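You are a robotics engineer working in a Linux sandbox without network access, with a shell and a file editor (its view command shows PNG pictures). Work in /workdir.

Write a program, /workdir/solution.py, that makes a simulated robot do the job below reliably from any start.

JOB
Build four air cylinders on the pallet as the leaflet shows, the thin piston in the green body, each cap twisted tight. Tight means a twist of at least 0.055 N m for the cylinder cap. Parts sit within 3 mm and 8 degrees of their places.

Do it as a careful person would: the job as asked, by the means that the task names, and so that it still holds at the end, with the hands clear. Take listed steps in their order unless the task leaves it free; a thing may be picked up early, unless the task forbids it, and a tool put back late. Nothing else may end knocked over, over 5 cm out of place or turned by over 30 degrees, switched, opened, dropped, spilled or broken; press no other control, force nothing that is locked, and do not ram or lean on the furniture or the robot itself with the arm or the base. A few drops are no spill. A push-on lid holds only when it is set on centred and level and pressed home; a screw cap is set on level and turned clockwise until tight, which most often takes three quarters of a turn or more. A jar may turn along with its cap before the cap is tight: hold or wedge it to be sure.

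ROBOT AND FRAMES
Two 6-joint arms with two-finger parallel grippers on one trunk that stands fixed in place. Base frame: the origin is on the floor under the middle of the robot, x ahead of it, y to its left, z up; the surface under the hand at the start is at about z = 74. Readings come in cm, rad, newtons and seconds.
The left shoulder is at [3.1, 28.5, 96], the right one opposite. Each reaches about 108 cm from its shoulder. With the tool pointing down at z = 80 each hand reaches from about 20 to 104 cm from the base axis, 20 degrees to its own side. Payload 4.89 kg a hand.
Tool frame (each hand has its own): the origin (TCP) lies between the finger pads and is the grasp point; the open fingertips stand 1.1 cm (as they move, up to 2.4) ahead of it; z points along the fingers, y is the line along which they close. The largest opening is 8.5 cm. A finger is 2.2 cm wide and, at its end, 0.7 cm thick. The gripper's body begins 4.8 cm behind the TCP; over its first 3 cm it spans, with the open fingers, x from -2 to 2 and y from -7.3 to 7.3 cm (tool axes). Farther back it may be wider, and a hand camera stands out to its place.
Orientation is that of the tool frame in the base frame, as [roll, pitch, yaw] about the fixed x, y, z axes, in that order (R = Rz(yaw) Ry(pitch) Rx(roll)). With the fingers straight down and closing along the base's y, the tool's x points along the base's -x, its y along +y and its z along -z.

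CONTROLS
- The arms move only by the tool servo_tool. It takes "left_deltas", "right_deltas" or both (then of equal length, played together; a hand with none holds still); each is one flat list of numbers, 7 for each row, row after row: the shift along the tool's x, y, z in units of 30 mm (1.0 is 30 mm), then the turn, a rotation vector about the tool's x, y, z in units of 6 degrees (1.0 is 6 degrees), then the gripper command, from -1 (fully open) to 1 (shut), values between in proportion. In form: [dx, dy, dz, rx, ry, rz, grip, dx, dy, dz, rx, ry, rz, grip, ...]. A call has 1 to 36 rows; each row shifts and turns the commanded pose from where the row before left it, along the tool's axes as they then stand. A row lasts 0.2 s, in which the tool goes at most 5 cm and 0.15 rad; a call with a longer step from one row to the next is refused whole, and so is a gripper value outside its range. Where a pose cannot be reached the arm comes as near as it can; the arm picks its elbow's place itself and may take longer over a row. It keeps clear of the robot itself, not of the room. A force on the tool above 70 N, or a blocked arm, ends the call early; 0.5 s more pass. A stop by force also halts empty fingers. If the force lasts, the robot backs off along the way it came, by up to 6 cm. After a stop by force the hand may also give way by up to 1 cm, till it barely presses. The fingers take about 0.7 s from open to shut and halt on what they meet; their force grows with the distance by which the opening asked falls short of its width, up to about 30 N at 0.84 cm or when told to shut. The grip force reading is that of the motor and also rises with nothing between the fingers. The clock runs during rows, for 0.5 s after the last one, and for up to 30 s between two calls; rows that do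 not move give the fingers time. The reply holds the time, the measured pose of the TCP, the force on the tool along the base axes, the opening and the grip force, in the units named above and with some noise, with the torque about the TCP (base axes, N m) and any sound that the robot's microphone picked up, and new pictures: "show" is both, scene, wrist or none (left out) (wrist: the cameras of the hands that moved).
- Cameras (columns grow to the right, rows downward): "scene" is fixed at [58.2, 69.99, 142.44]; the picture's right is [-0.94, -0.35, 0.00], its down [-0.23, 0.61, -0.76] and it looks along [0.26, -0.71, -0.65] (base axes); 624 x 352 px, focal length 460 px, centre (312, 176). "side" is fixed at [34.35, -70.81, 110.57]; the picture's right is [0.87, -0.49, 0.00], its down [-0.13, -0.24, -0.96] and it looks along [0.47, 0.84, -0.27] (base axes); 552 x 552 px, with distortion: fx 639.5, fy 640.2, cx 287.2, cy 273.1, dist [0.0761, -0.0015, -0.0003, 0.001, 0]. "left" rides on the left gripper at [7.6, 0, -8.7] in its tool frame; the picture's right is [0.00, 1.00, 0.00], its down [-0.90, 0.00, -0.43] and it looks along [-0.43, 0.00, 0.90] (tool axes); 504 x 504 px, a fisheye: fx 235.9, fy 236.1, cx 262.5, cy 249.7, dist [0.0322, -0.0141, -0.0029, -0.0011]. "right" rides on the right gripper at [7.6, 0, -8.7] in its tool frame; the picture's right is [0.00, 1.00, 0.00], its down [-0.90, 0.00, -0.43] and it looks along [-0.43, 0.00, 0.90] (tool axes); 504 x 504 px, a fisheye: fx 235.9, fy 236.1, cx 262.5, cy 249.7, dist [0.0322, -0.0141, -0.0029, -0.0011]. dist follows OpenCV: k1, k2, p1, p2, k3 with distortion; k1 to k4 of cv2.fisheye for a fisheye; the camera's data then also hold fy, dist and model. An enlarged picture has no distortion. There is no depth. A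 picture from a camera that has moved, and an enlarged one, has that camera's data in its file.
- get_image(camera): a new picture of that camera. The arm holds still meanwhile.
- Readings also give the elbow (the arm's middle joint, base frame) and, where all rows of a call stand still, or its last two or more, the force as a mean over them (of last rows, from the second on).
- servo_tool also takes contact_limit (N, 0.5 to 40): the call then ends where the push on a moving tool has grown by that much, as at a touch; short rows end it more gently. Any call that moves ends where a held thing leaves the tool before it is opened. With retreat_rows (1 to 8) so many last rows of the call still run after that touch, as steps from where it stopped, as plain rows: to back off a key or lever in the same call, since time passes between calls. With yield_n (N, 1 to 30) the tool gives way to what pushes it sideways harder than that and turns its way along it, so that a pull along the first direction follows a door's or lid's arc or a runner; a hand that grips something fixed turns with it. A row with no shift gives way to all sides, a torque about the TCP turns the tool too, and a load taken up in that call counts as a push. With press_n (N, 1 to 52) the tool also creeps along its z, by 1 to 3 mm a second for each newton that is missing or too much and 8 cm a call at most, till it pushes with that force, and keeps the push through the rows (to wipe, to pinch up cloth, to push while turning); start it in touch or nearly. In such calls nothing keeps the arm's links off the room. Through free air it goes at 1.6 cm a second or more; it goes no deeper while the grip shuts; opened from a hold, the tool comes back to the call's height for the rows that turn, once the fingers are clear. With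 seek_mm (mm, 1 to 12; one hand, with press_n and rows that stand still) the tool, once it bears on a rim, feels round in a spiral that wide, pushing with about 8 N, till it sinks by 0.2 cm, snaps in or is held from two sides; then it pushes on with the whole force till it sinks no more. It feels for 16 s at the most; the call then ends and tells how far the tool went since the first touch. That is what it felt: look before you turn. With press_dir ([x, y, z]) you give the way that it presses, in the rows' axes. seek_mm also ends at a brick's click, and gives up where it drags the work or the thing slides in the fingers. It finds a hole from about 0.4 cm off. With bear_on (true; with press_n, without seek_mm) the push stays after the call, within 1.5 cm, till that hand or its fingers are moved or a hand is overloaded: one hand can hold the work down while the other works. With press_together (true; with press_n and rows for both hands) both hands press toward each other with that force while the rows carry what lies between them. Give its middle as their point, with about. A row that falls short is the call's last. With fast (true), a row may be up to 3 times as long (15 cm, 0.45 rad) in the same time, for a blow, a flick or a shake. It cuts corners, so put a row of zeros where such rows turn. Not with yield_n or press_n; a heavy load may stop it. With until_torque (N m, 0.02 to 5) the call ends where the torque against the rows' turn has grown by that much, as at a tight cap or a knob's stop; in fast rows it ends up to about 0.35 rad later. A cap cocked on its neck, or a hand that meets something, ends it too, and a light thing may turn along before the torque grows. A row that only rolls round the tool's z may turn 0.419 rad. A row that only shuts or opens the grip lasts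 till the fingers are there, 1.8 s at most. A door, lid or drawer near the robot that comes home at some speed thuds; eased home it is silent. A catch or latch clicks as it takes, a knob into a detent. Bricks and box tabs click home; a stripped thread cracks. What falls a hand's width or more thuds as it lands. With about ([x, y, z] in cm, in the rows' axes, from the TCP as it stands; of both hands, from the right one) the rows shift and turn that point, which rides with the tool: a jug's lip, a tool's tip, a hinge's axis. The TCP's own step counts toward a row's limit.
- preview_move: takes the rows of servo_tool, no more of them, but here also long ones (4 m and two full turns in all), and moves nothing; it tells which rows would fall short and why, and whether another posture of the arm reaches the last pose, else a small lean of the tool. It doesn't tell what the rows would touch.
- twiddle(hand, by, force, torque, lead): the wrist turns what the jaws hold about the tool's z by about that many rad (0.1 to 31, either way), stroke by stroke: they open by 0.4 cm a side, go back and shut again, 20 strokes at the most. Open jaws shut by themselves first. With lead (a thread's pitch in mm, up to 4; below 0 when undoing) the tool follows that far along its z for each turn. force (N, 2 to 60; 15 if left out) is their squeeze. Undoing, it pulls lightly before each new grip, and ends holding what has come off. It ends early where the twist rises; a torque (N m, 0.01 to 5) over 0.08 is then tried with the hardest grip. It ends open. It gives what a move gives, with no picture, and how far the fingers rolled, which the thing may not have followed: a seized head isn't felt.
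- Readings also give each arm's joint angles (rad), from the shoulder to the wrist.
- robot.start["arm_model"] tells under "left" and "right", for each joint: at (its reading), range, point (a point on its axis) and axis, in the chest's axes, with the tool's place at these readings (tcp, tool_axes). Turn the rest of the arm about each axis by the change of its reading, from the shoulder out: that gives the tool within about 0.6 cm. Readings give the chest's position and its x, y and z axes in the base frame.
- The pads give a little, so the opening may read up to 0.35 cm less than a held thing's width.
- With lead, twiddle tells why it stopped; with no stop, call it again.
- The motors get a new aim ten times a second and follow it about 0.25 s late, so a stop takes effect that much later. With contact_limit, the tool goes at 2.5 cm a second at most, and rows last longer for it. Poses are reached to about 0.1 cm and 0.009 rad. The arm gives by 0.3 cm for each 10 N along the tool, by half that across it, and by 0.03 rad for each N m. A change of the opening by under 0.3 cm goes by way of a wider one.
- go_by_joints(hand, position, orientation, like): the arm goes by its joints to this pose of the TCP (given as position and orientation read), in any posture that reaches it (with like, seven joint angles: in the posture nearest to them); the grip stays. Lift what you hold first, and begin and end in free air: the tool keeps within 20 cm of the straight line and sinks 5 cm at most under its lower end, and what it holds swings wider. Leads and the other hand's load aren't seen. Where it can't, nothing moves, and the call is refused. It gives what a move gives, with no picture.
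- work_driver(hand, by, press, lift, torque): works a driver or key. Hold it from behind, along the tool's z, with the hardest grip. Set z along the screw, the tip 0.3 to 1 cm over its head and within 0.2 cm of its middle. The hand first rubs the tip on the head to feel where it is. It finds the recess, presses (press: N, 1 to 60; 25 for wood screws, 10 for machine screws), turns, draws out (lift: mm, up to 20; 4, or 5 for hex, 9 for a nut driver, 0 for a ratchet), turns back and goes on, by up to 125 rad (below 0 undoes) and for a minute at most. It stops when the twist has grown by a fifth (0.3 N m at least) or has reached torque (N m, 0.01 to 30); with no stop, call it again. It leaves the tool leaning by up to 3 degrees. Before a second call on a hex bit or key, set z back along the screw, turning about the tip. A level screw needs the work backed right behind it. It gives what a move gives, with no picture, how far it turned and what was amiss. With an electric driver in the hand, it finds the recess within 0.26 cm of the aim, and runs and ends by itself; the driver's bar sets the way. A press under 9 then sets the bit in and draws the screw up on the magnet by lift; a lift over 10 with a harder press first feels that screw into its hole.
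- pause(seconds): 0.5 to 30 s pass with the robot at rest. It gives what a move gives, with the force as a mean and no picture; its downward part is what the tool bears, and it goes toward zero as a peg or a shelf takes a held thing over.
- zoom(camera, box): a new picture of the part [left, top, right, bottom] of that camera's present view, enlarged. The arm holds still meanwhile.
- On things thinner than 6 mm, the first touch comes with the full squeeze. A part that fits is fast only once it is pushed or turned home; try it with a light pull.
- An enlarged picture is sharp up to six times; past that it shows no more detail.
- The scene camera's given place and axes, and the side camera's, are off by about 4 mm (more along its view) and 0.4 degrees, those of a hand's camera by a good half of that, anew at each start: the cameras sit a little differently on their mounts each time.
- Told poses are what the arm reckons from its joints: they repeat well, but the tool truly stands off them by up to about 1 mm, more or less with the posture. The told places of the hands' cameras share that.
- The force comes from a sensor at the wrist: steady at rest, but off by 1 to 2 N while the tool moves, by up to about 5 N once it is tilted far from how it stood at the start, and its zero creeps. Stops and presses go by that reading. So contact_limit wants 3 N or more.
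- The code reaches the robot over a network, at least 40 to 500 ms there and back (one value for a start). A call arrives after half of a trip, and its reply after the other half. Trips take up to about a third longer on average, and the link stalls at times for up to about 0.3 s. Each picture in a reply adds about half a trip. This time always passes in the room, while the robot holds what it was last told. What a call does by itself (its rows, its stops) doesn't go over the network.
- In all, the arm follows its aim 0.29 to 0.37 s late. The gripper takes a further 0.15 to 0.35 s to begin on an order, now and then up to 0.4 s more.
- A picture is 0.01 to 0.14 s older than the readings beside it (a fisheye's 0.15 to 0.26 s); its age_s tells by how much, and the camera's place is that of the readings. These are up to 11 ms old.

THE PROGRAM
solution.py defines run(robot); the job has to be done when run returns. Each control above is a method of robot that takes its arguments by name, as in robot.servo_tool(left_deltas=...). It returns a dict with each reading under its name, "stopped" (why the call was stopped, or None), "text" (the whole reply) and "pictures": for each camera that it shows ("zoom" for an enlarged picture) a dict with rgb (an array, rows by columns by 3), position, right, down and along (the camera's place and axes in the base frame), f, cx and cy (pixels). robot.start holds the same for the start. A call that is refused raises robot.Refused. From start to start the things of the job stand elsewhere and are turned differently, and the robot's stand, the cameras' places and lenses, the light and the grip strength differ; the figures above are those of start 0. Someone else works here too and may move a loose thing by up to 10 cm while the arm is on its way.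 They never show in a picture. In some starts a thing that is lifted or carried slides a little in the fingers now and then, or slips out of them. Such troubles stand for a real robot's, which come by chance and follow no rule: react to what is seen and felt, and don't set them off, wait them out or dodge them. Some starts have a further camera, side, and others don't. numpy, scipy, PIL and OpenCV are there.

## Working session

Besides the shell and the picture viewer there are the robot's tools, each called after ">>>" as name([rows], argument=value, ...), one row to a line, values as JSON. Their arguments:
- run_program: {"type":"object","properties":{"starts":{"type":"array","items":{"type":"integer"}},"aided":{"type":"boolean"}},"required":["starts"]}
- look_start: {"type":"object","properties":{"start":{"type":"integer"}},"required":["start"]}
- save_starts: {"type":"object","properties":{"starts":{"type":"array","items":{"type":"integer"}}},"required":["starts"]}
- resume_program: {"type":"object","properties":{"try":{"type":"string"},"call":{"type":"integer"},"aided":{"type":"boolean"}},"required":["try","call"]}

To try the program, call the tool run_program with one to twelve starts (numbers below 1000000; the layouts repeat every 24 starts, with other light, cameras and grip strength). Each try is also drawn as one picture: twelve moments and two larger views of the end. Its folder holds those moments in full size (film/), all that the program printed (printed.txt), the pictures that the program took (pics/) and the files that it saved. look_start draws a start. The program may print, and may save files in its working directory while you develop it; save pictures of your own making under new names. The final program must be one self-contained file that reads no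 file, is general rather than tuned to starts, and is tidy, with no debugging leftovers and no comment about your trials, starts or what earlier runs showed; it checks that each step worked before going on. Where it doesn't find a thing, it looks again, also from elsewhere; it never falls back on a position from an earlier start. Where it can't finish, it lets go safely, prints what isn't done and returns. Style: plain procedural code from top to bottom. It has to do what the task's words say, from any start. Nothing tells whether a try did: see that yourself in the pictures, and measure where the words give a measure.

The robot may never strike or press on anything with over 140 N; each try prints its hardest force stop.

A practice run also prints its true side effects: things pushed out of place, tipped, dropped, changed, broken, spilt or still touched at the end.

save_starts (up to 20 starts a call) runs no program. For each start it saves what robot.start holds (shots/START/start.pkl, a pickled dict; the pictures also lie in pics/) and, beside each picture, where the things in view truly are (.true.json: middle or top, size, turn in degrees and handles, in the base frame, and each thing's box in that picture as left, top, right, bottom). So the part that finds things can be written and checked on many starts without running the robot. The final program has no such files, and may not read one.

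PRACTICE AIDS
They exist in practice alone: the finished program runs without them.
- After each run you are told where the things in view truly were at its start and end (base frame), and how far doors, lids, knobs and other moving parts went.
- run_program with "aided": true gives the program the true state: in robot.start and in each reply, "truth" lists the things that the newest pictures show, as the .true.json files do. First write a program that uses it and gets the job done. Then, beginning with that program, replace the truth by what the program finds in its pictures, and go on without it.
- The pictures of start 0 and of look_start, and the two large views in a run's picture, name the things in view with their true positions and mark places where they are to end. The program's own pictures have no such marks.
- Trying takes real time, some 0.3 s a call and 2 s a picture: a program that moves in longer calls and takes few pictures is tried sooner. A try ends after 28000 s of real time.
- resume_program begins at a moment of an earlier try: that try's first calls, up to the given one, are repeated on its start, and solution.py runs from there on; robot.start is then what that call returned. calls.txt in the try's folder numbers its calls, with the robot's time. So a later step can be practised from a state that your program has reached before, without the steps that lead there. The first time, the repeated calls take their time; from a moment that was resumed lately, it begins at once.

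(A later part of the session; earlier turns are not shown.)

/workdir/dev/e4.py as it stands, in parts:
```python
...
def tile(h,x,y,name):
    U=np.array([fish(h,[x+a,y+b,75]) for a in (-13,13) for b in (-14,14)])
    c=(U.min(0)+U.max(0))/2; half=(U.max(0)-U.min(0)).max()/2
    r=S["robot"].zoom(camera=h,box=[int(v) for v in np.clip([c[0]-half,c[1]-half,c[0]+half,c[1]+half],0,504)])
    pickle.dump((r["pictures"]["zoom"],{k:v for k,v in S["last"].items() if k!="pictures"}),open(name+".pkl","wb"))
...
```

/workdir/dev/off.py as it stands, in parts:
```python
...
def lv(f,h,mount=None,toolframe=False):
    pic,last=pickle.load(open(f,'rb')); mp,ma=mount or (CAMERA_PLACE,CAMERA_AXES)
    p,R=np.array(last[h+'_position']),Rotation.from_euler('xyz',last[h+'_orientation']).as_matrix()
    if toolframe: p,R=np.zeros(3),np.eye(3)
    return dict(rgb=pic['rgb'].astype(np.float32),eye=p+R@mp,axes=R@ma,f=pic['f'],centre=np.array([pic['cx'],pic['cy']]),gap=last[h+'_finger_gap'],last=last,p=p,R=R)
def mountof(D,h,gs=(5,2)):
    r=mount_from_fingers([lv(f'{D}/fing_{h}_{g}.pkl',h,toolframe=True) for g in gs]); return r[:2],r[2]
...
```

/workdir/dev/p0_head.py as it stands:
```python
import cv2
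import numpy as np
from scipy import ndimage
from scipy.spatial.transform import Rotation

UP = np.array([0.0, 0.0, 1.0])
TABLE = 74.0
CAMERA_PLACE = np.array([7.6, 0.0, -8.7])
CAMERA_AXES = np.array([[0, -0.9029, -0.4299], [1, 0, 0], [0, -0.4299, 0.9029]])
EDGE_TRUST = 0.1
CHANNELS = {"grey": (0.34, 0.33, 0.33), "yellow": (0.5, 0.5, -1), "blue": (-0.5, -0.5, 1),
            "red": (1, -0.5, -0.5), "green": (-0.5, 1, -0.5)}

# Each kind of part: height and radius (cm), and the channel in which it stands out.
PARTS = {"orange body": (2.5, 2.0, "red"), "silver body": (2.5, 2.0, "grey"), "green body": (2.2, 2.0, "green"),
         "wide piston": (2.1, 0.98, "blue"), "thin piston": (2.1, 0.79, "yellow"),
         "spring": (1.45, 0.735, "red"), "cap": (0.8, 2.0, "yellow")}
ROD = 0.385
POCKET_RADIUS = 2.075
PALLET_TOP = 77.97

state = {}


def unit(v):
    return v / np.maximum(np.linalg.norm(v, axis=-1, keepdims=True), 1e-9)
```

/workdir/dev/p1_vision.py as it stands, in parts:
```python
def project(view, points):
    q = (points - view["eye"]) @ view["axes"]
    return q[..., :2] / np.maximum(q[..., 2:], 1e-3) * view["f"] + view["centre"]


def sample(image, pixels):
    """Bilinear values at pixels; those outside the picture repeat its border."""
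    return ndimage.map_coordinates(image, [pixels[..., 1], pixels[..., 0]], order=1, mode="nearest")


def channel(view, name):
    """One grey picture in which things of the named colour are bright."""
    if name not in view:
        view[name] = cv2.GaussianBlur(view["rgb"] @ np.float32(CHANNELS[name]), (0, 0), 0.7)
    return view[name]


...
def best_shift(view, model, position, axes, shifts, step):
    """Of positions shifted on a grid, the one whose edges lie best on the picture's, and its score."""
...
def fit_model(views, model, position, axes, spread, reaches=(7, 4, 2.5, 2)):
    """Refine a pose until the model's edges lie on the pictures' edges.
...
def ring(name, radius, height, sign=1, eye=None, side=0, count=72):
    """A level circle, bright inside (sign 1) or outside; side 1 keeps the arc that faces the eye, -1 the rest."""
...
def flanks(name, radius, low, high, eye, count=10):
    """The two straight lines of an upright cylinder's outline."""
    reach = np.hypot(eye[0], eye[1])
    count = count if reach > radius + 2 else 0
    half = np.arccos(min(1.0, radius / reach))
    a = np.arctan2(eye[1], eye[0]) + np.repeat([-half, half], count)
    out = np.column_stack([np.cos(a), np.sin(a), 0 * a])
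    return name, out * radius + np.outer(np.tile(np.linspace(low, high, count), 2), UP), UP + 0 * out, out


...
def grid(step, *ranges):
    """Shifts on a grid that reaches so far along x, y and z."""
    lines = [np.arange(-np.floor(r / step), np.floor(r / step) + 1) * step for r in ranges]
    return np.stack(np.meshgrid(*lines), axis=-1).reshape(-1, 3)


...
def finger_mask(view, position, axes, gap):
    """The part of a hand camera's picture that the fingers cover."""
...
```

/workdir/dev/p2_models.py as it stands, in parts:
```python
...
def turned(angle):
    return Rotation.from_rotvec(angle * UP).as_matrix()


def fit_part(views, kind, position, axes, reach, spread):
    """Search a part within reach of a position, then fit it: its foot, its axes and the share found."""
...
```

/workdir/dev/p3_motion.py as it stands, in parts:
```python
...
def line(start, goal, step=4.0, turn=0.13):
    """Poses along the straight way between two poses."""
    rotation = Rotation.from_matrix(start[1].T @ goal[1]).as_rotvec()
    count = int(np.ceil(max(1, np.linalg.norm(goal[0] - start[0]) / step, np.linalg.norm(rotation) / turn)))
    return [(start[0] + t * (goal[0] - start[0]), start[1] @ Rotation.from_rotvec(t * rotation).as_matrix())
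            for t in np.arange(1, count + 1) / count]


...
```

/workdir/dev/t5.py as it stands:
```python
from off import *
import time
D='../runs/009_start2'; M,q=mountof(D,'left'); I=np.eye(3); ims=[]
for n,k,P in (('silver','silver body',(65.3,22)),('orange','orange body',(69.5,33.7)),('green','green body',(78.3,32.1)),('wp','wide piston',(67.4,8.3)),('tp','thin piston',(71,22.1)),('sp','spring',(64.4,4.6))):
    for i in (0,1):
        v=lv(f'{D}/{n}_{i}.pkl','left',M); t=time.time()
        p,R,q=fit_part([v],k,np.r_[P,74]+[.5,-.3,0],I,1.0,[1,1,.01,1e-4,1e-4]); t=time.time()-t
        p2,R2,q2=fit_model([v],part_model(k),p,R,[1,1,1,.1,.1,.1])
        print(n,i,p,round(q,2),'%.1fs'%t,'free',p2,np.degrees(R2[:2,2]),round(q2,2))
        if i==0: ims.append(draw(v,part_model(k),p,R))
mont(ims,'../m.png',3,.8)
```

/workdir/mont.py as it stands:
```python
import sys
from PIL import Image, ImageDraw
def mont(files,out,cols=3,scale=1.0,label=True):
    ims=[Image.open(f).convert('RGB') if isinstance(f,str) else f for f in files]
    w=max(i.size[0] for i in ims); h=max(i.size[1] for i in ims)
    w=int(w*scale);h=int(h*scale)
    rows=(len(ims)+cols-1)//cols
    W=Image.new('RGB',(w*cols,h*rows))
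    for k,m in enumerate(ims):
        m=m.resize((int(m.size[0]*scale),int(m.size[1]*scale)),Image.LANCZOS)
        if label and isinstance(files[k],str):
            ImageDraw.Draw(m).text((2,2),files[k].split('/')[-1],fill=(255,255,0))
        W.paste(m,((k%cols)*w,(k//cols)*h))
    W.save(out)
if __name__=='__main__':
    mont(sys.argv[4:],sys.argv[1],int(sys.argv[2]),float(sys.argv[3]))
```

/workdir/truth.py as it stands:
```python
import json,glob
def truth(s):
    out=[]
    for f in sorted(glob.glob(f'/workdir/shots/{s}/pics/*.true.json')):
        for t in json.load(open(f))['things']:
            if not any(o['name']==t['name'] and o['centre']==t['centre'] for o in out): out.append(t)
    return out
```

View /workdir/m.png

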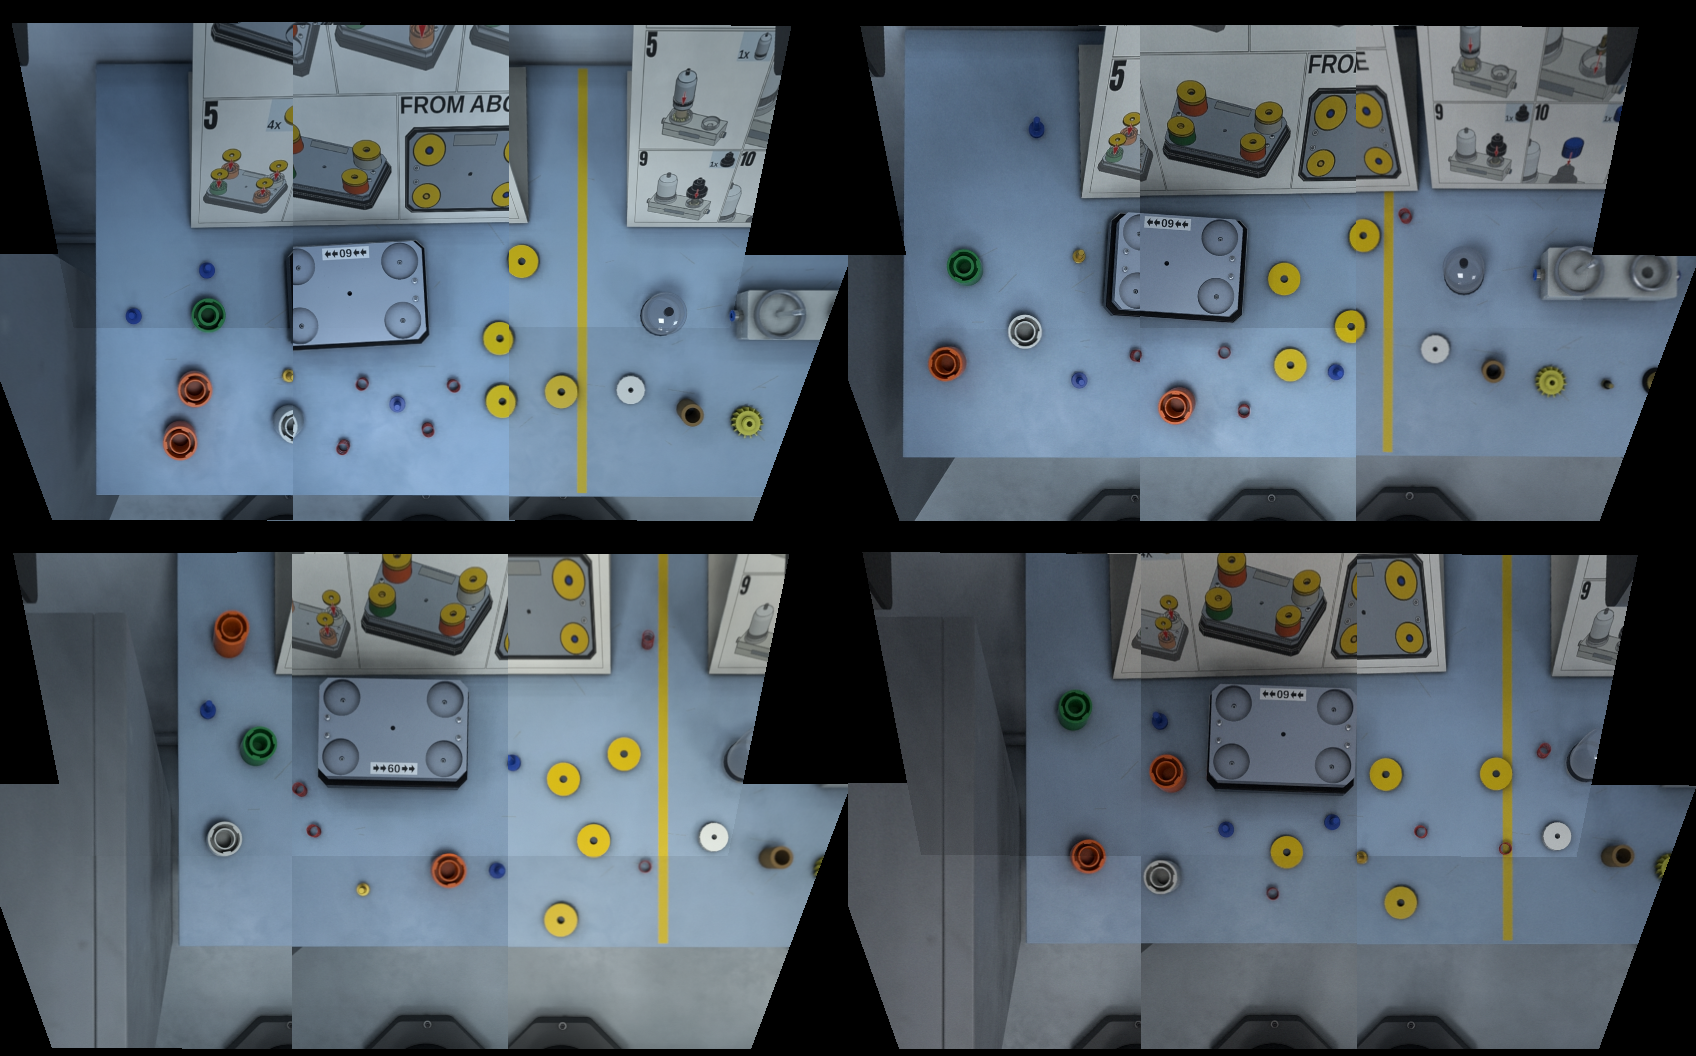

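```bash
cd /workdir/dev && python3 - <<'E'
s=open('p0_head.py').read()
a=s.index('CHANNELS ='); b=s.index('# Each kind')
s=s[:a]+'''CHANNELS = {"grey": lambda r, g, b: (r + g + b) / 3,
            "orange": lambda r, g, b: np.minimum(r - b, 1.5 * (r - g)),
            "green": lambda r, g, b: np.minimum(g - r, 2 * (g - b)),
            "blue": lambda r, g, b: b - g,
            "yellow": lambda r, g, b: np.minimum(g - b, r - b) - np.maximum(r - g, 0) / 2,
            "red": lambda r, g, b: r - g + 2 * np.minimum(b - g, 0),
            "pale": lambda r, g, b: 2 * np.minimum(np.minimum(r, g), b) - np.maximum(np.maximum(r, g), b)}

'''+s[b:]
s=s.replace('"orange body": (2.5, 2.0, "red"), "silver body": (2.5, 2.0, "grey")','"orange body": (2.5, 2.0, "orange"), "silver body": (2.5, 2.0, "pale")')
open('p0_head.py','w').write(s)
s=open('p1_vision.py').read()
s=s.replace('cv2.GaussianBlur(view["rgb"] @ np.float32(CHANNELS[name]), (0, 0), 0.7)','cv2.GaussianBlur(CHANNELS[name](*cv2.split(view["rgb"])), (0, 0), 0.7)')
open('p1_vision.py','w').write(s)
E
python3 t5.py
cat > p4_survey.py <<'E'
def top_view(view, height):
    """A picture redrawn on a level plane, on the grid MAP_X by MAP_Y, and where it is valid."""
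    points = np.dstack(np.broadcast_arrays(MAP_X[:, None], MAP_Y[None, :], height))
    pixels = project(view, points).astype(np.float32)
    rgb = cv2.remap(view["rgb"], pixels, None, cv2.INTER_LINEAR, borderMode=cv2.BORDER_REPLICATE)
    hidden = cv2.remap(view["hidden"], pixels, None, cv2.INTER_NEAREST, borderValue=255)
    return rgb, hidden == 0


def disc(outer, inner=-1.0):
    """A kernel that takes the mean over a disc or a ring."""
    r = np.hypot(*np.meshgrid(*[np.arange(-int(outer / CELL), int(outer / CELL) + 1) * CELL] * 2))
    kernel = ((r <= outer) & (r > inner)).astype(np.float32)
    return kernel / kernel.sum()


def spots(view, kind):
    """Places on the table where something of a part's colour and size stands out: (contrast, foot)."""
    height, radius, colour = PARTS[kind]
    rgb, valid = top_view(view, TABLE + (0.4 if "piston" in kind else 0.7 * height))
    brightness = np.maximum(rgb.mean(axis=2), 25)
    tint = CHANNELS[colour](*cv2.split(rgb)) / (cv2.blur(brightness, (40, 40)) if colour == "pale" else brightness)
    inner = 0.8 if "body" in kind else -1.0
    around = np.minimum(tint, cv2.filter2D(tint, -1, disc(radius, inner)).max())
    contrast = cv2.filter2D(tint, -1, disc(radius, inner)) - cv2.filter2D(around, -1, disc(radius + 1.3, radius + 0.5))
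    valid = ndimage.minimum_filter(valid, int(2 * radius / CELL) + 3)
    peaks = valid & (contrast == ndimage.maximum_filter(contrast, int(3 / CELL)))
    return [(contrast[i, j], np.array([MAP_X[i], MAP_Y[j], TABLE])) for i, j in np.argwhere(peaks & (contrast > 0.05))]


E
cat >> p0_head.py <<'E'
E
python3 - <<'E'
s=open('/workdir/dev/p0_head.py').read()
s=s.replace("state = {}","""CELL = 0.125
MAP_X, MAP_Y = np.arange(50, 118, CELL), np.arange(-56, 62, CELL)

state = {}""")
open('/workdir/dev/p0_head.py','w').write(s)
E
cat >> off.py <<'E'
from truth import truth
def oldtiles(s):
    D=f'/workdir/runs/008_start{s}'; M={h:mountof(D,h)[0] for h in ('left','right')}; V=[]
    for f in sorted(glob.glob(D+'/tile*.pkl')):
        h='right' if '_-19' in f else 'left'; v=lv(f,h,M[h]); v['hidden']=finger_mask(v,v['p'],v['R'],v['gap']); V.append(v)
    return V
E
cat > t7.py <<'E'
from off import *
import time
for s in (2,6,10,11):
    V=oldtiles(s); T=truth(s); px=T[0]['centre'][0] if 'pallet' in T[0]['name'] else 0
    pal=[t for t in T if 'pallet' in t['name']][0]['centre']
    print('start',s)
    for kind in PARTS:
        t0=time.time(); S=sorted([x for v in V for x in spots(v,kind)],key=lambda x:-x[0]); out=[]; seen=[]
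        for c,p in S:
            if any(np.linalg.norm(p-q)<1.5 for q in seen): continue
            seen.append(p)
            t=min(T,key=lambda t:np.linalg.norm(p[:2]-t['centre'][:2])); d=np.linalg.norm(p[:2]-t['centre'][:2])
            if d>1.2 and p[0]>pal[0]+8: continue
            out.append('%.2f:'%c+(t['name'].replace('cylinder ','').replace('-bore','').replace('coil ','')+'%.1f'%d if d<1.2 else '(%.0f,%.0f)'%tuple(p[:2])))
        print(' ',kind,'%.1fs'%(time.time()-t0),len(out),' '.join(out[:11]))
E
python3 t7.py
```

```text
silver 0 [65.256 21.95  73.998] 0.84 0.1s free [65.259 21.948 73.975] [0.255 0.07 ] 0.74
silver 1 [65.304 21.954 74.   ] 0.69 0.1s free [65.383 21.953 74.003] [-2.138  0.032] 0.72
orange 0 [69.54  33.701 73.999] 0.83 0.1s free [69.568 33.702 73.958] [-0.038  0.072] 0.74
orange 1 [69.549 33.703 73.999] 0.68 0.1s free [69.57  33.799 73.997] [-0.574 -2.588] 0.7
green 0 [78.309 32.1   74.   ] 0.77 0.1s free [78.313 32.098 73.999] [-0.089  0.047] 0.78
green 1 [78.292 32.124 74.001] 0.67 0.1s free [78.534 32.16  74.034] [-7.273 -1.108] 0.77
wp 0 [67.467  8.351 74.   ] 1.0 0.0s free [67.477  8.352 73.984] [-0.408 -0.101] 1.0
wp 1 [67.479  8.317 74.   ] 1.0 0.0s free [67.479  8.317 74.   ] [-0.023  0.039] 1.0
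tp 0 [70.974 22.075 74.   ] 0.97 0.0s free [70.986 22.074 73.979] [-0.484  0.084] 0.97
tp 1 [70.995 22.066 74.001] 1.0 0.0s free [70.995 22.065 74.039] [-0.014  0.008] 1.0
sp 0 [64.427  4.601 74.   ] 0.8 0.5s free [64.4    4.598 74.041] [0.52  0.173] 0.81
sp 1 [64.411  4.609 74.   ] 0.62 0.6s free [64.409  4.605 73.984] [0.071 0.177] 0.58
start 2
  orange body 0.7s 47 1.58:wide body0.1 1.47:wide body0.1 0.56:cap0.3 0.54:cap0.2 0.53:cap0.4 0.38:(70,-12) 0.31:(67,-28) 0.28:(81,30) 0.26:wide body0.2 0.23:(82,34) 0.21:(66,-34)
  silver body 0.6s 93 0.42:wide body0.2 0.39:(72,-4) 0.39:(69,-8) 0.38:(69,-20) 0.35:(73,-11) 0.34:(79,-38) 0.34:(85,-12) 0.31:(80,-36) 0.29:(66,-12) 0.28:(77,19) 0.26:(66,33)
  green body 0.6s 40 1.38:narrow body0.1 0.40:(66,-34) 0.35:cap0.1 0.35:cap0.4 0.32:wide body0.2 0.25:cap0.2 0.20:(70,-21) 0.20:(80,-35) 0.20:(78,-35) 0.18:(69,-12) 0.18:(67,-27)
  wide piston 0.6s 54 0.77:wide piston0.2 0.75:wide piston0.1 0.59:(72,-13) 0.47:(66,-13) 0.41:wide piston0.2 0.33:(84,-16) 0.32:(80,-13) 0.31:(84,-13) 0.31:(88,-7) 0.31:(80,-16) 0.31:(75,-13)
  thin piston 0.6s 76 0.97:thin piston0.1 0.87:cap1.1 0.81:(77,-4) 0.80:(75,-5) 0.80:(70,-11) 0.78:(82,-14) 0.78:(58,-15) 0.77:(76,-14) 0.75:(69,-4) 0.75:(67,-5) 0.75:(75,-3)
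  spring 0.4s 57 0.87:(72,-13) 0.67:(67,-13) 0.54:narrow body0.1 0.50:(81,32) 0.49:(80,30) 0.48:(85,-4) 0.48:(85,-10) 0.48:spring0.2 0.48:(82,-8) 0.48:(78,-4) 0.47:spring0.4
  cap 0.6s 34 1.38:cap0.0 1.33:cap0.2 1.30:cap0.1 0.86:(66,-35) 0.77:(69,-12) 0.37:(66,-28) 0.31:(59,-14) 0.29:(84,-14) 0.26:(74,-15) 0.26:wide body0.7 0.24:(64,-15)
start 6
  orange body 0.6s 53 1.93:wide body0.2 1.91:wide body0.2 0.61:cap0.8 0.59:cap0.5 0.53:cap0.3 0.52:(88,-7) 0.26:(71,-30) 0.25:wide body0.2 0.25:(72,-23) 0.22:(86,40) 0.22:(86,47)
  silver body 0.7s 99 0.48:(84,-8) 0.45:(74,-6) 0.44:(81,-6) 0.43:(80,-8) 0.42:(75,-2) 0.41:(74,-16) 0.40:wide body0.2 0.33:(81,23) 0.32:(70,-1) 0.28:(86,6) 0.28:(88,-12)
  green body 0.7s 46 1.49:narrow body0.2 0.35:(71,-30) 0.32:wide body0.2 0.25:cap0.4 0.24:cap0.6 0.23:cap0.2 0.21:(74,-16) 0.18:(83,-30) 0.18:(85,-30) 0.17:(72,0) 0.16:(65,19)
  wide piston 0.6s 50 0.78:wide piston0.4 0.73:wide piston0.1 0.66:wide piston0.1 0.60:(91,-8) 0.60:(86,-8) 0.60:(78,-8) 0.33:(89,-11) 0.32:(80,-11) 0.31:(84,-8) 0.30:(73,-11) 0.30:(83,6)
  thin piston 0.6s 68 0.92:thin piston0.3 0.87:(78,-4) 0.82:(63,-9) 0.79:(82,4) 0.79:(87,-6) 0.79:(84,3) 0.78:(76,-6) 0.78:(90,-6) 0.75:(85,-9) 0.75:(82,-9) 0.72:(75,-9)
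  spring 0.4s 56 0.91:(90,-8) 0.90:(86,-8) 0.84:(77,-7) 0.79:spring0.1 0.63:(85,41) 0.63:(85,46) 0.56:spring0.4 0.50:(83,1) 0.49:(80,4) 0.49:(75,-4) 0.49:(72,46)
  cap 0.6s 32 1.32:cap0.1 1.32:cap0.2 1.14:cap0.1 1.12:(88,-6) 0.87:(70,-30) 0.33:(64,-9) 0.28:(81,-9) 0.27:(74,-9) 0.27:wide body0.2 0.26:(83,-10) 0.25:(71,-23)
start 10
  orange body 0.6s 41 1.84:wide body0.2 1.59:wide body0.1 0.54:(89,-20) 0.53:cap0.3 0.50:cap0.2 0.45:cap0.3 0.36:(77,-38) 0.29:(93,30) 0.26:spring1.0 0.24:wide body0.1 0.23:(94,26)
  silver body 0.6s 88 0.54:(86,-22) 0.54:(88,-16) 0.54:(92,-22) 0.49:(83,-14) 0.42:wide body0.1 0.38:(79,-30) 0.38:(88,-10) 0.37:(86,-9) 0.31:(74,-2) 0.30:(77,-2) 0.30:(83,-27)
  green body 0.6s 31 1.40:narrow body0.1 0.31:wide body0.1 0.26:(74,-1) 0.24:(77,-1) 0.20:(79,-30) 0.20:(95,29) 0.19:(91,-5) 0.18:(95,35) 0.18:(92,33) 0.18:(88,-3) 0.18:(91,-7)
  wide piston 0.5s 55 0.80:wide piston0.1 0.80:wide piston0.1 0.65:wide piston0.2 0.57:(90,-23) 0.32:(98,-26) 0.32:(99,-23) 0.32:(94,-26) 0.31:(88,-26) 0.30:(67,-11) 0.29:(84,-13) 0.28:(84,-23)
  thin piston 0.5s 57 0.84:thin piston0.2 0.74:cap1.1 0.73:cap1.2 0.70:(91,-19) 0.70:(91,-21) 0.70:(85,-13) 0.70:(88,-11) 0.70:(88,-19) 0.68:(68,-24) 0.65:(85,-24) 0.62:(78,-17)
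  spring 0.4s 47 0.90:spring0.6 0.74:(89,-23) 0.64:(94,26) 0.62:(88,24) 0.62:(92,23) 0.61:(90,29) 0.59:spring0.3 0.56:spring0.1 0.53:spring0.8 0.50:(84,-13) 0.48:(93,-23)
  cap 0.6s 27 1.18:(90,-20) 1.18:cap0.1 1.08:cap0.0 0.85:cap0.0 0.38:(77,-38) 0.28:(69,-24) 0.27:wide body0.4 0.27:(97,-24) 0.26:(93,-24) 0.25:(87,-24) 0.24:(84,-24)
start 11
  orange body 0.6s 44 1.93:wide body0.1 1.90:wide body0.0 0.61:cap0.4 0.61:cap0.5 0.60:(77,4) 0.55:cap0.3 0.41:(77,-38) 0.28:wide body0.2 0.22:(79,-30) 0.21:(93,27) 0.19:(79,-23)
  silver body 0.6s 95 0.49:(83,-22) 0.49:(90,-22) 0.46:(79,-30) 0.45:wide body0.4 0.40:(88,-27) 0.38:(90,20) 0.38:(90,-7) 0.37:(79,-1) 0.37:(91,17) 0.31:(73,28) 0.29:(74,3)
  green body 0.6s 41 1.25:narrow body0.0 0.35:wide body0.2 0.34:(90,20) 0.32:(91,17) 0.25:(79,-30) 0.20:(95,22) 0.20:(95,16) 0.20:(83,12) 0.19:(77,3) 0.19:(73,28) 0.18:(77,-38)
  wide piston 0.6s 55 0.82:wide piston0.2 0.77:wide piston0.1 0.77:wide piston0.0 0.59:(90,-23) 0.57:(84,-23) 0.39:(88,-26) 0.39:(86,-26) 0.34:(93,-26) 0.34:(98,-23) 0.34:(94,-23) 0.31:(83,-26)
  thin piston 0.6s 69 0.83:thin piston0.1 0.77:(68,-24) 0.76:(80,-24) 0.75:(91,-24) 0.75:(94,-24) 0.75:(76,4) 0.74:(78,2) 0.74:(86,-22) 0.73:(86,-10) 0.73:(88,-22) 0.73:(83,-24)
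  spring 0.4s 57 0.87:(84,-23) 0.86:(90,-23) 0.62:spring0.3 0.62:(88,-26) 0.62:(86,-26) 0.60:(94,32) 0.60:(94,28) 0.58:(98,30) 0.58:(96,27) 0.54:spring0.2 0.52:(76,30)
  cap 0.6s 32 1.25:cap0.1 1.19:cap0.1 1.14:(78,3) 1.11:cap0.1 0.41:(77,-38) 0.31:(69,-24) 0.30:wide body0.4 0.29:(81,-25) 0.28:(98,-24) 0.27:(93,-24) 0.27:(75,-24)
```

```bash
cd /workdir/dev && python3 - <<'E'
s=open('p4_survey.py').read()
a=s.index('def spots')
s=s[:a]+'''def spots(view, kind):
    """Places on the table where something of a part's colour and size stands out: (contrast, foot)."""
    height, radius, colour = PARTS[kind]
    rgb, valid = top_view(view, TABLE + (0.4 if "piston" in kind else 0.8 * height))
    brightness = np.maximum(cv2.blur(rgb.mean(axis=2), (40, 40) if colour == "pale" else (1, 1)), 25)
    coloured = np.clip((CHANNELS[colour](*cv2.split(rgb)) / brightness - LEAST_TINT[colour]) / 0.25, 0, 1)
    inside = cv2.filter2D(coloured, -1, disc(radius, 0.9 if "body" in kind else -1))
    contrast = inside - 1.5 * cv2.filter2D(coloured, -1, disc(radius + 1.3, radius + 0.4))
    valid = ndimage.minimum_filter(valid, int(2 * radius / CELL) + 3)
    peaks = valid & (contrast == ndimage.maximum_filter(contrast, int(3 / CELL))) & (contrast > 0.15)
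    return [(contrast[i, j], np.array([MAP_X[i], MAP_Y[j], TABLE])) for i, j in np.argwhere(peaks)]


'''
open('p4_survey.py','w').write(s)
s=open('p0_head.py').read()
s=s.replace('''
# Each kind''','''LEAST_TINT = {"orange": 0.5, "green": 0.25, "blue": 0.55, "yellow": 0.1, "red": -0.05, "pale": 0.55}

# Each kind''')
open('p0_head.py','w').write(s)
E
cat > t7.py <<'E'
from off import *
import time
for s in (2,6,10,11):
    V=oldtiles(s); T=truth(s)
    pal=[t for t in T if 'pallet' in t['name']][0]['centre']
    print('start',s)
    for kind in PARTS:
        t0=time.time(); S=sorted([(*x,v) for v in V for x in spots(v,kind)],key=lambda x:-x[0]); out=[]; seen=[]
        for c,p,v in S:
            if any(np.linalg.norm(p-q)<1.5 for q in seen): continue
            seen.append(p)
            t=min(T,key=lambda t:np.linalg.norm(p[:2]-t['centre'][:2])); d=np.linalg.norm(p[:2]-t['centre'][:2])
            if d>1.2 and p[0]>pal[0]+8: continue
            q=fit_part([v],kind,p,np.eye(3),.6,(1,1,.01,1e-4,1e-4))[2]
            out.append('%.2f/%.2f:'%(c,q)+(t['name'].split()[-1][:4]+'%.1f'%d if d<1.2 else '(%.0f,%.0f)'%tuple(p[:2])))
        print(' ',kind,'%.1fs'%(time.time()-t0),len(out),' '.join(out[:9]))
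E
python3 t7.py
```

```text
start 2
  orange body 0.6s 2 0.90/0.93:body0.1 0.89/0.94:body0.1
  silver body 0.8s 6 0.62/0.18:(70,-21) 0.61/0.30:(79,-38) 0.52/0.93:body0.1 0.20/0.17:(85,14) 0.19/0.20:(85,15) 0.18/0.26:(77,20)
  green body 0.5s 1 0.98/0.93:body0.1
  wide piston 0.6s 4 0.96/0.97:pist0.1 0.95/1.00:pist0.1 0.31/1.00:pist0.2 0.18/0.30:(78,-33)
  thin piston 1.0s 26 0.97/1.00:pist0.0 0.69/0.38:(58,-14) 0.52/0.19:(82,-15) 0.52/0.23:(87,-15) 0.52/0.37:(66,-15) 0.51/0.33:(63,-15) 0.51/0.26:(78,-15) 0.51/0.32:(73,-15) 0.51/0.39:(75,-15)
  spring 3.5s 9 0.76/0.39:spri0.5 0.69/0.42:spri0.4 0.65/0.40:spri0.2 0.51/0.48:spri0.2 0.28/0.25:(65,35) 0.25/0.22:(62,36) 0.24/0.33:(69,35) 0.23/0.37:(68,33) 0.22/0.29:(71,34)
  cap 0.9s 18 0.98/1.00:cap0.0 0.98/1.00:cap0.1 0.97/1.00:cap0.2 0.81/0.39:(66,-35) 0.62/1.00:(69,-12) 0.26/0.11:(59,-14) 0.19/0.33:(66,-28) 0.16/0.14:(70,22) 0.16/0.15:pist0.8
start 6
  orange body 0.6s 2 1.00/0.93:body0.2 0.98/0.94:body0.3
  silver body 1.0s 13 0.65/0.21:(74,-16) 0.62/0.93:body0.1 0.29/0.26:(81,24) 0.28/0.24:(80,10) 0.22/0.30:(82,-43) 0.21/0.19:(80,16) 0.20/0.27:(89,24) 0.20/0.22:(82,-31) 0.19/0.23:(85,-31)
  green body 0.5s 1 1.00/0.94:body0.2
  wide piston 0.5s 3 0.96/0.78:pist0.3 0.96/0.65:pist0.1 0.91/0.99:pist0.1
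  thin piston 0.9s 25 0.97/1.00:pist0.3 0.69/0.33:(62,-9) 0.52/0.22:(86,-10) 0.52/0.24:(81,-10) 0.52/0.37:(75,-9) 0.51/0.31:(79,-9) 0.51/0.24:(70,-9) 0.51/0.40:(71,-10) 0.51/0.27:(84,-9)
  spring 3.0s 9 0.76/0.38:spri0.2 0.73/0.42:spri0.1 0.60/0.44:spri0.1 0.45/0.53:spri0.1 0.29/0.30:(69,18) 0.29/0.40:(71,46) 0.27/0.31:(68,15) 0.27/0.33:(73,44) 0.25/0.34:(66,17)
  cap 0.8s 16 0.99/1.00:cap0.1 0.98/1.00:cap0.1 0.96/1.00:cap0.2 0.81/1.00:(88,-6) 0.81/0.43:(70,-30) 0.28/0.13:(64,-9) 0.22/0.26:(92,-10) 0.17/0.18:(74,-9) 0.17/0.14:(84,-9)
start 10
  orange body 0.5s 2 0.99/0.93:body0.1 0.81/0.91:body0.1
  silver body 0.8s 8 0.73/0.93:body0.1 0.46/0.25:(80,-30) 0.25/0.23:(88,2) 0.21/0.19:(88,16) 0.19/0.15:(88,11) 0.18/0.13:(88,7) 0.18/0.17:(88,4) 0.17/0.11:(88,14)
  green body 0.5s 1 0.97/0.93:body0.1
  wide piston 0.5s 3 0.96/0.70:pist0.1 0.95/0.70:pist0.1 0.82/0.94:pist0.2
  thin piston 0.9s 23 0.97/1.00:pist0.2 0.69/0.44:(68,-24) 0.52/0.38:(84,-24) 0.52/0.38:(76,-24) 0.52/0.36:(82,-24) 0.51/0.26:(71,-24) 0.51/0.35:(73,-24) 0.51/0.30:(98,-24) 0.51/0.28:(91,-24)
  spring 2.1s 6 0.95/0.36:spri0.4 0.79/0.37:spri0.1 0.73/0.37:spri0.1 0.55/0.48:spri0.1 0.39/0.18:(76,1) 0.22/0.34:(75,4)
  cap 0.9s 17 0.98/1.00:cap0.0 0.98/0.98:cap0.0 0.97/1.00:(90,-20) 0.97/1.00:cap0.1 0.36/0.31:(77,-38) 0.27/0.14:(69,-24) 0.17/0.11:(83,-24) 0.17/0.08:(86,-24) 0.17/0.23:(77,-24)
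start 11
  orange body 0.6s 2 1.00/0.93:body0.0 0.97/0.94:body0.1
  silver body 0.6s 5 0.67/0.93:body0.2 0.66/0.26:(79,-30) 0.21/0.23:(95,11) 0.19/0.23:(88,11) 0.17/0.23:(95,-4)
  green body 0.5s 1 0.95/0.93:body0.2
  wide piston 0.5s 3 0.96/0.82:pist0.2 0.94/0.96:pist0.1 0.93/0.87:pist0.0
  thin piston 0.9s 23 0.96/1.00:pist0.1 0.67/0.48:(68,-24) 0.58/0.35:(80,-24) 0.56/0.51:(77,-24) 0.52/0.24:(96,-24) 0.52/0.22:(83,-24) 0.52/0.21:(92,-24) 0.52/0.26:(94,-24) 0.51/0.29:(73,-24)
  spring 3.2s 10 0.89/0.35:spri0.2 0.79/0.37:spri0.1 0.55/0.51:spri0.1 0.38/0.53:spri0.0 0.31/0.28:(77,26) 0.27/0.25:(85,17) 0.25/0.33:(77,30) 0.22/0.38:(88,20) 0.21/0.35:(76,30)
  cap 0.8s 14 0.98/1.00:cap0.1 0.98/1.00:(77,3) 0.97/1.00:cap0.1 0.73/0.97:cap0.1 0.27/0.14:(69,-24) 0.25/0.37:(77,-38) 0.22/0.16:(81,-25) 0.21/0.15:(75,-24) 0.17/0.09:(92,-25)
```

```bash
cd /workdir/dev && cat >> p2_models.py <<'E'
def pallet_model(view, eye):
    """The sides of the pallet's top plate and the rims of its pockets, from the middle of that plate."""
    edges = []
    for outward, half, length in (([1, 0, 0], 5.5, 7.0), ([0, 1, 0], 8.3, 4.2)):
        for s in (-1, 1):
            out = s * np.tile(outward, (int(6 * length), 1))
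            along = np.cross(UP, out)
            edges.append(("grey", half * out + np.linspace(-length, length, len(out))[:, None] * along, along, out))
    name, points, along, outward = ring("grey", POCKET_RADIUS, 0, -1, count=40)
    return edges + [(name, points + [x, y, 0], along, outward) for x, y, _ in POCKETS]


E
python3 - <<'E'
s=open('p0_head.py').read()
s=s.replace('''POCKET_RADIUS = 2.075
PALLET_TOP = 77.97
''','''POCKET_RADIUS = 2.07
PALLET_TOP = 78.04
POCKET_DEPTH = 0.62

# The leaflet's arrangement, in the pallet's frame: x toward the label, y to the left of that.
POCKETS = [(3.315, 5.78, "orange body"), (3.315, -5.78, "silver body"),
           (-3.315, 5.78, "green body"), (-3.315, -5.78, "orange body")]
''')
open('p0_head.py','w').write(s)
E
cat >> p4_survey.py <<'E'
def plan_view(views, height):
    """All pictures merged on a level plane, as a view from far above."""
    total, weight = 0.0, 1e-6
    for view in views:
        rgb, valid = top_view(view, height)
        share = np.minimum(ndimage.distance_transform_edt(valid), 40)[..., None] * view["f"] ** 2
        total, weight = total + rgb * share, weight + share
    return {"rgb": (total / weight).astype(np.float32), "eye": np.array([MAP_X[0], MAP_Y[0], height + 1000]),
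            "axes": np.array([[0, 1, 0], [1, 0, 0], [0, 0, -1.0]]), "f": 1000 / CELL, "centre": np.zeros(2)}


def find_pallet(views):
    """The middle of the pallet's plate and its axes (but for half a turn), and the share of its edges found."""
    plan = plan_view(views, PALLET_TOP)
    middle, shifts = np.array([84, 6, PALLET_TOP]), grid(0.6, 22, 28, 0)
    tries = [(*best_shift(plan, pallet_model, middle, turned(a), shifts, 0.6), a) for a in np.radians(np.arange(-90, 90, 6))]
    print(sorted([round(t[1],2) for t in tries])[::-1][:6])
    position, _, angle = max(tries, key=lambda t: t[1])
    return fit_model([plan], pallet_model, position, turned(angle), [1, 1, 1e-4, 1e-5, 1e-5, 0.1], (6, 4, 2.5, 2))


def label_contrast(view, position, axes):
    """How much the brightness varies where the label would be on a pallet so turned."""
    points = np.array([4.6, 0.25, 0]) + grid(0.1, 0.5, 2.3, 0)
    grey = sample(channel(view, "grey"), project(view, position + points @ axes.T))
    return grey.std() / grey.mean()


def table_edge(views, beyond):
    """The y of the table's left edge, which is the first long line along x to the left of beyond."""
    for view in views:
        rgb, valid = top_view(view, TABLE)
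        slope = ndimage.gaussian_filter(np.log(rgb + 10), (2, 1.5, 0), order=(0, 1, 0))
        rows = (MAP_X > 66) & (MAP_X < 82)
        line_strength = np.linalg.norm(np.median(slope[rows], axis=0), axis=1)
        lines = (line_strength > 0.01) & valid[rows].all(axis=0) & (MAP_Y > beyond) & (MAP_Y < beyond + 30)
        if lines.any():
            return MAP_Y[np.argmax(lines)]
    return beyond + 2


def find_obstacles(views, parts, pallet):
    """Leaflets, the cabinet beside the table and other people's things, as posts: x, y, radius, top."""
    x, y = np.meshgrid(MAP_X, MAP_Y, indexing="ij")
    position, axes = pallet
    local = (np.dstack([x, y]) - position[:2]) @ axes[:2, :2]
    known = np.all(np.abs(local) < [8.5, 11.5], axis=2)
    for part in parts:
        known |= np.hypot(x - part["foot"][0], y - part["foot"][1]) < PARTS[part["kind"]][1] + 1.6
    seen, paper, thing = np.zeros(x.shape, bool), np.ones(x.shape, bool), np.ones(x.shape, bool)
    for view in views:
        rgb, valid = top_view(view, TABLE)
        brightness = rgb.mean(axis=2) + 1
        pale = CHANNELS["pale"](*cv2.split(rgb)) / brightness > 0.62
        tape = ndimage.maximum_filter(CHANNELS["yellow"](*cv2.split(rgb)) / brightness > 0.3, 5)
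        smooth = ndimage.median_filter(brightness[::8, ::8], 11).repeat(8, axis=0).repeat(8, axis=1)
        odd = (np.abs(np.log(brightness / smooth)) > 0.2) & ~tape | pale & ~tape
        paper &= pale | ~valid
        thing &= ndimage.grey_closing(odd, 9) | ~valid
        seen |= valid
    edge = table_edge(views, max([position[1] + 12] + [p["foot"][1] + 2.5 for p in parts]))
    on_table = seen & (y < edge - 0.5) & (x > 62)
    paper = ndimage.grey_opening(paper & on_table & (x > position[0] + 6.5) & ~(known & (np.abs(local[..., 1]) > 11.4)), (4, 12))
    starts = np.where(paper.any(axis=0), MAP_X[np.argmax(paper, axis=0)], np.inf)
    front = ndimage.minimum_filter(starts, int(10 / CELL))
    leaflet = (x >= starts) & (x < front + 17) & (front < position[0] + 18)
    top = np.where(ndimage.grey_opening(thing & on_table & ~known & (x < front.min() + 14), 4), TABLE + 8.3, 0)
    top = np.where(leaflet, np.minimum(TABLE + 1.96 * (x - front) + 0.3, 100.6), top)
    top = np.where((y > edge + 3.5) & (y < edge + 22), 90.7, top)
    top = ndimage.maximum_filter(top, 4)[2::8, 2::8]
    posts = np.column_stack([x[2::8, 2::8].ravel(), y[2::8, 2::8].ravel(), np.full(top.size, 0.55), top.ravel()])
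    print('edge',edge,'front',front.min())
    return posts[posts[:, 3] > 0]


E
cat > t8.py <<'E'
from off import *
import time
def showposts(V,posts,parts,pal):
    im=plan_view(V,TABLE)['rgb'].astype(np.uint8).copy(); px=lambda p:(int((p[1]-MAP_Y[0])/CELL),int((p[0]-MAP_X[0])/CELL))
    for p in posts: cv2.circle(im,px(p),2,(255,int(255*(p[3]-74)/27),0),-1)
    for p in parts: cv2.circle(im,px(p['foot']),int(PARTS[p['kind']][1]/CELL)+3,(255,0,255),1)
    for x,y,_ in POCKETS: cv2.circle(im,px(pal[0]+pal[1]@[x,y,0]),3,(0,255,0),-1)
    cv2.line(im,px(pal[0]),px(pal[0]+pal[1][:,0]*4),(0,255,0),2)
    return Image.fromarray(im[::-1,::-1])
if __name__=='__main__':
  ims=[]
  for s in (2,6,10,11):
    V=oldtiles(s); T=truth(s); t0=time.time()
    p,R,q=find_pallet(V); print(s,p,np.degrees(np.arctan2(R[1,0],R[0,0])),q,[(t['centre'],t['yaw']) for t in T if 'pallet' in t['name']],time.time()-t0)
    pv=plan_view(V,PALLET_TOP); print(label_contrast(pv,p,R),label_contrast(pv,p,R@turned(np.pi)))
    parts=[dict(kind='cap' if t['size'][0]>3 else 'wide piston',foot=np.r_[t['centre'][:2],74]) for t in T if 'pallet' not in t['name']]
    t0=time.time(); posts=find_obstacles(V,parts,(p,R)); print(len(posts),time.time()-t0)
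    ims.append(showposts(V,posts,parts,(p,R)))
  mont(ims,'../m.png',2,.85)
E
python3 t8.py
```

```text
[np.float64(0.4), np.float64(0.39), np.float64(0.28), np.float64(0.25), np.float64(0.25), np.float64(0.24)]
2 [80.655 13.582 78.04 ] 3.2263895943388996 0.9965986394557823 [([80.6, 13.6, 76.0], 3.0)] 4.516852140426636
0.26508847 0.027596505
edge 45.25 front 89.5
2150 0.574995756149292
[np.float64(0.48), np.float64(0.35), np.float64(0.3), np.float64(0.29), np.float64(0.28), np.float64(0.28)]
6 [84.173 17.194 78.04 ] -3.5464519303765103 1.0 [([84.3, 17.1, 76.0], -4.0)] 3.052783489227295
0.28434172 0.018225368
edge 50.5 front 93.5
1968 0.459442138671875
[np.float64(0.64), np.float64(0.34), np.float64(0.25), np.float64(0.23), np.float64(0.22), np.float64(0.22)]
10 [91.421  9.    78.04 ] -1.2017450121595823 0.9523809523809523 [([91.4, 9.0, 76.0], 179.0)] 3.1726467609405518
0.013609376 0.2506525
edge 35.25 front 99.625
2906 0.4665231704711914
[np.float64(0.67), np.float64(0.43), np.float64(0.28), np.float64(0.26), np.float64(0.25), np.float64(0.24)]
11 [90.649  4.192 78.04 ] -2.138393530685233 0.8401360544217688 [([90.7, 4.2, 76.0], -2.0)] 3.6654467582702637
0.26776907 0.013369763
edge 35.375 front 97.25
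2641 0.43861913681030273
```

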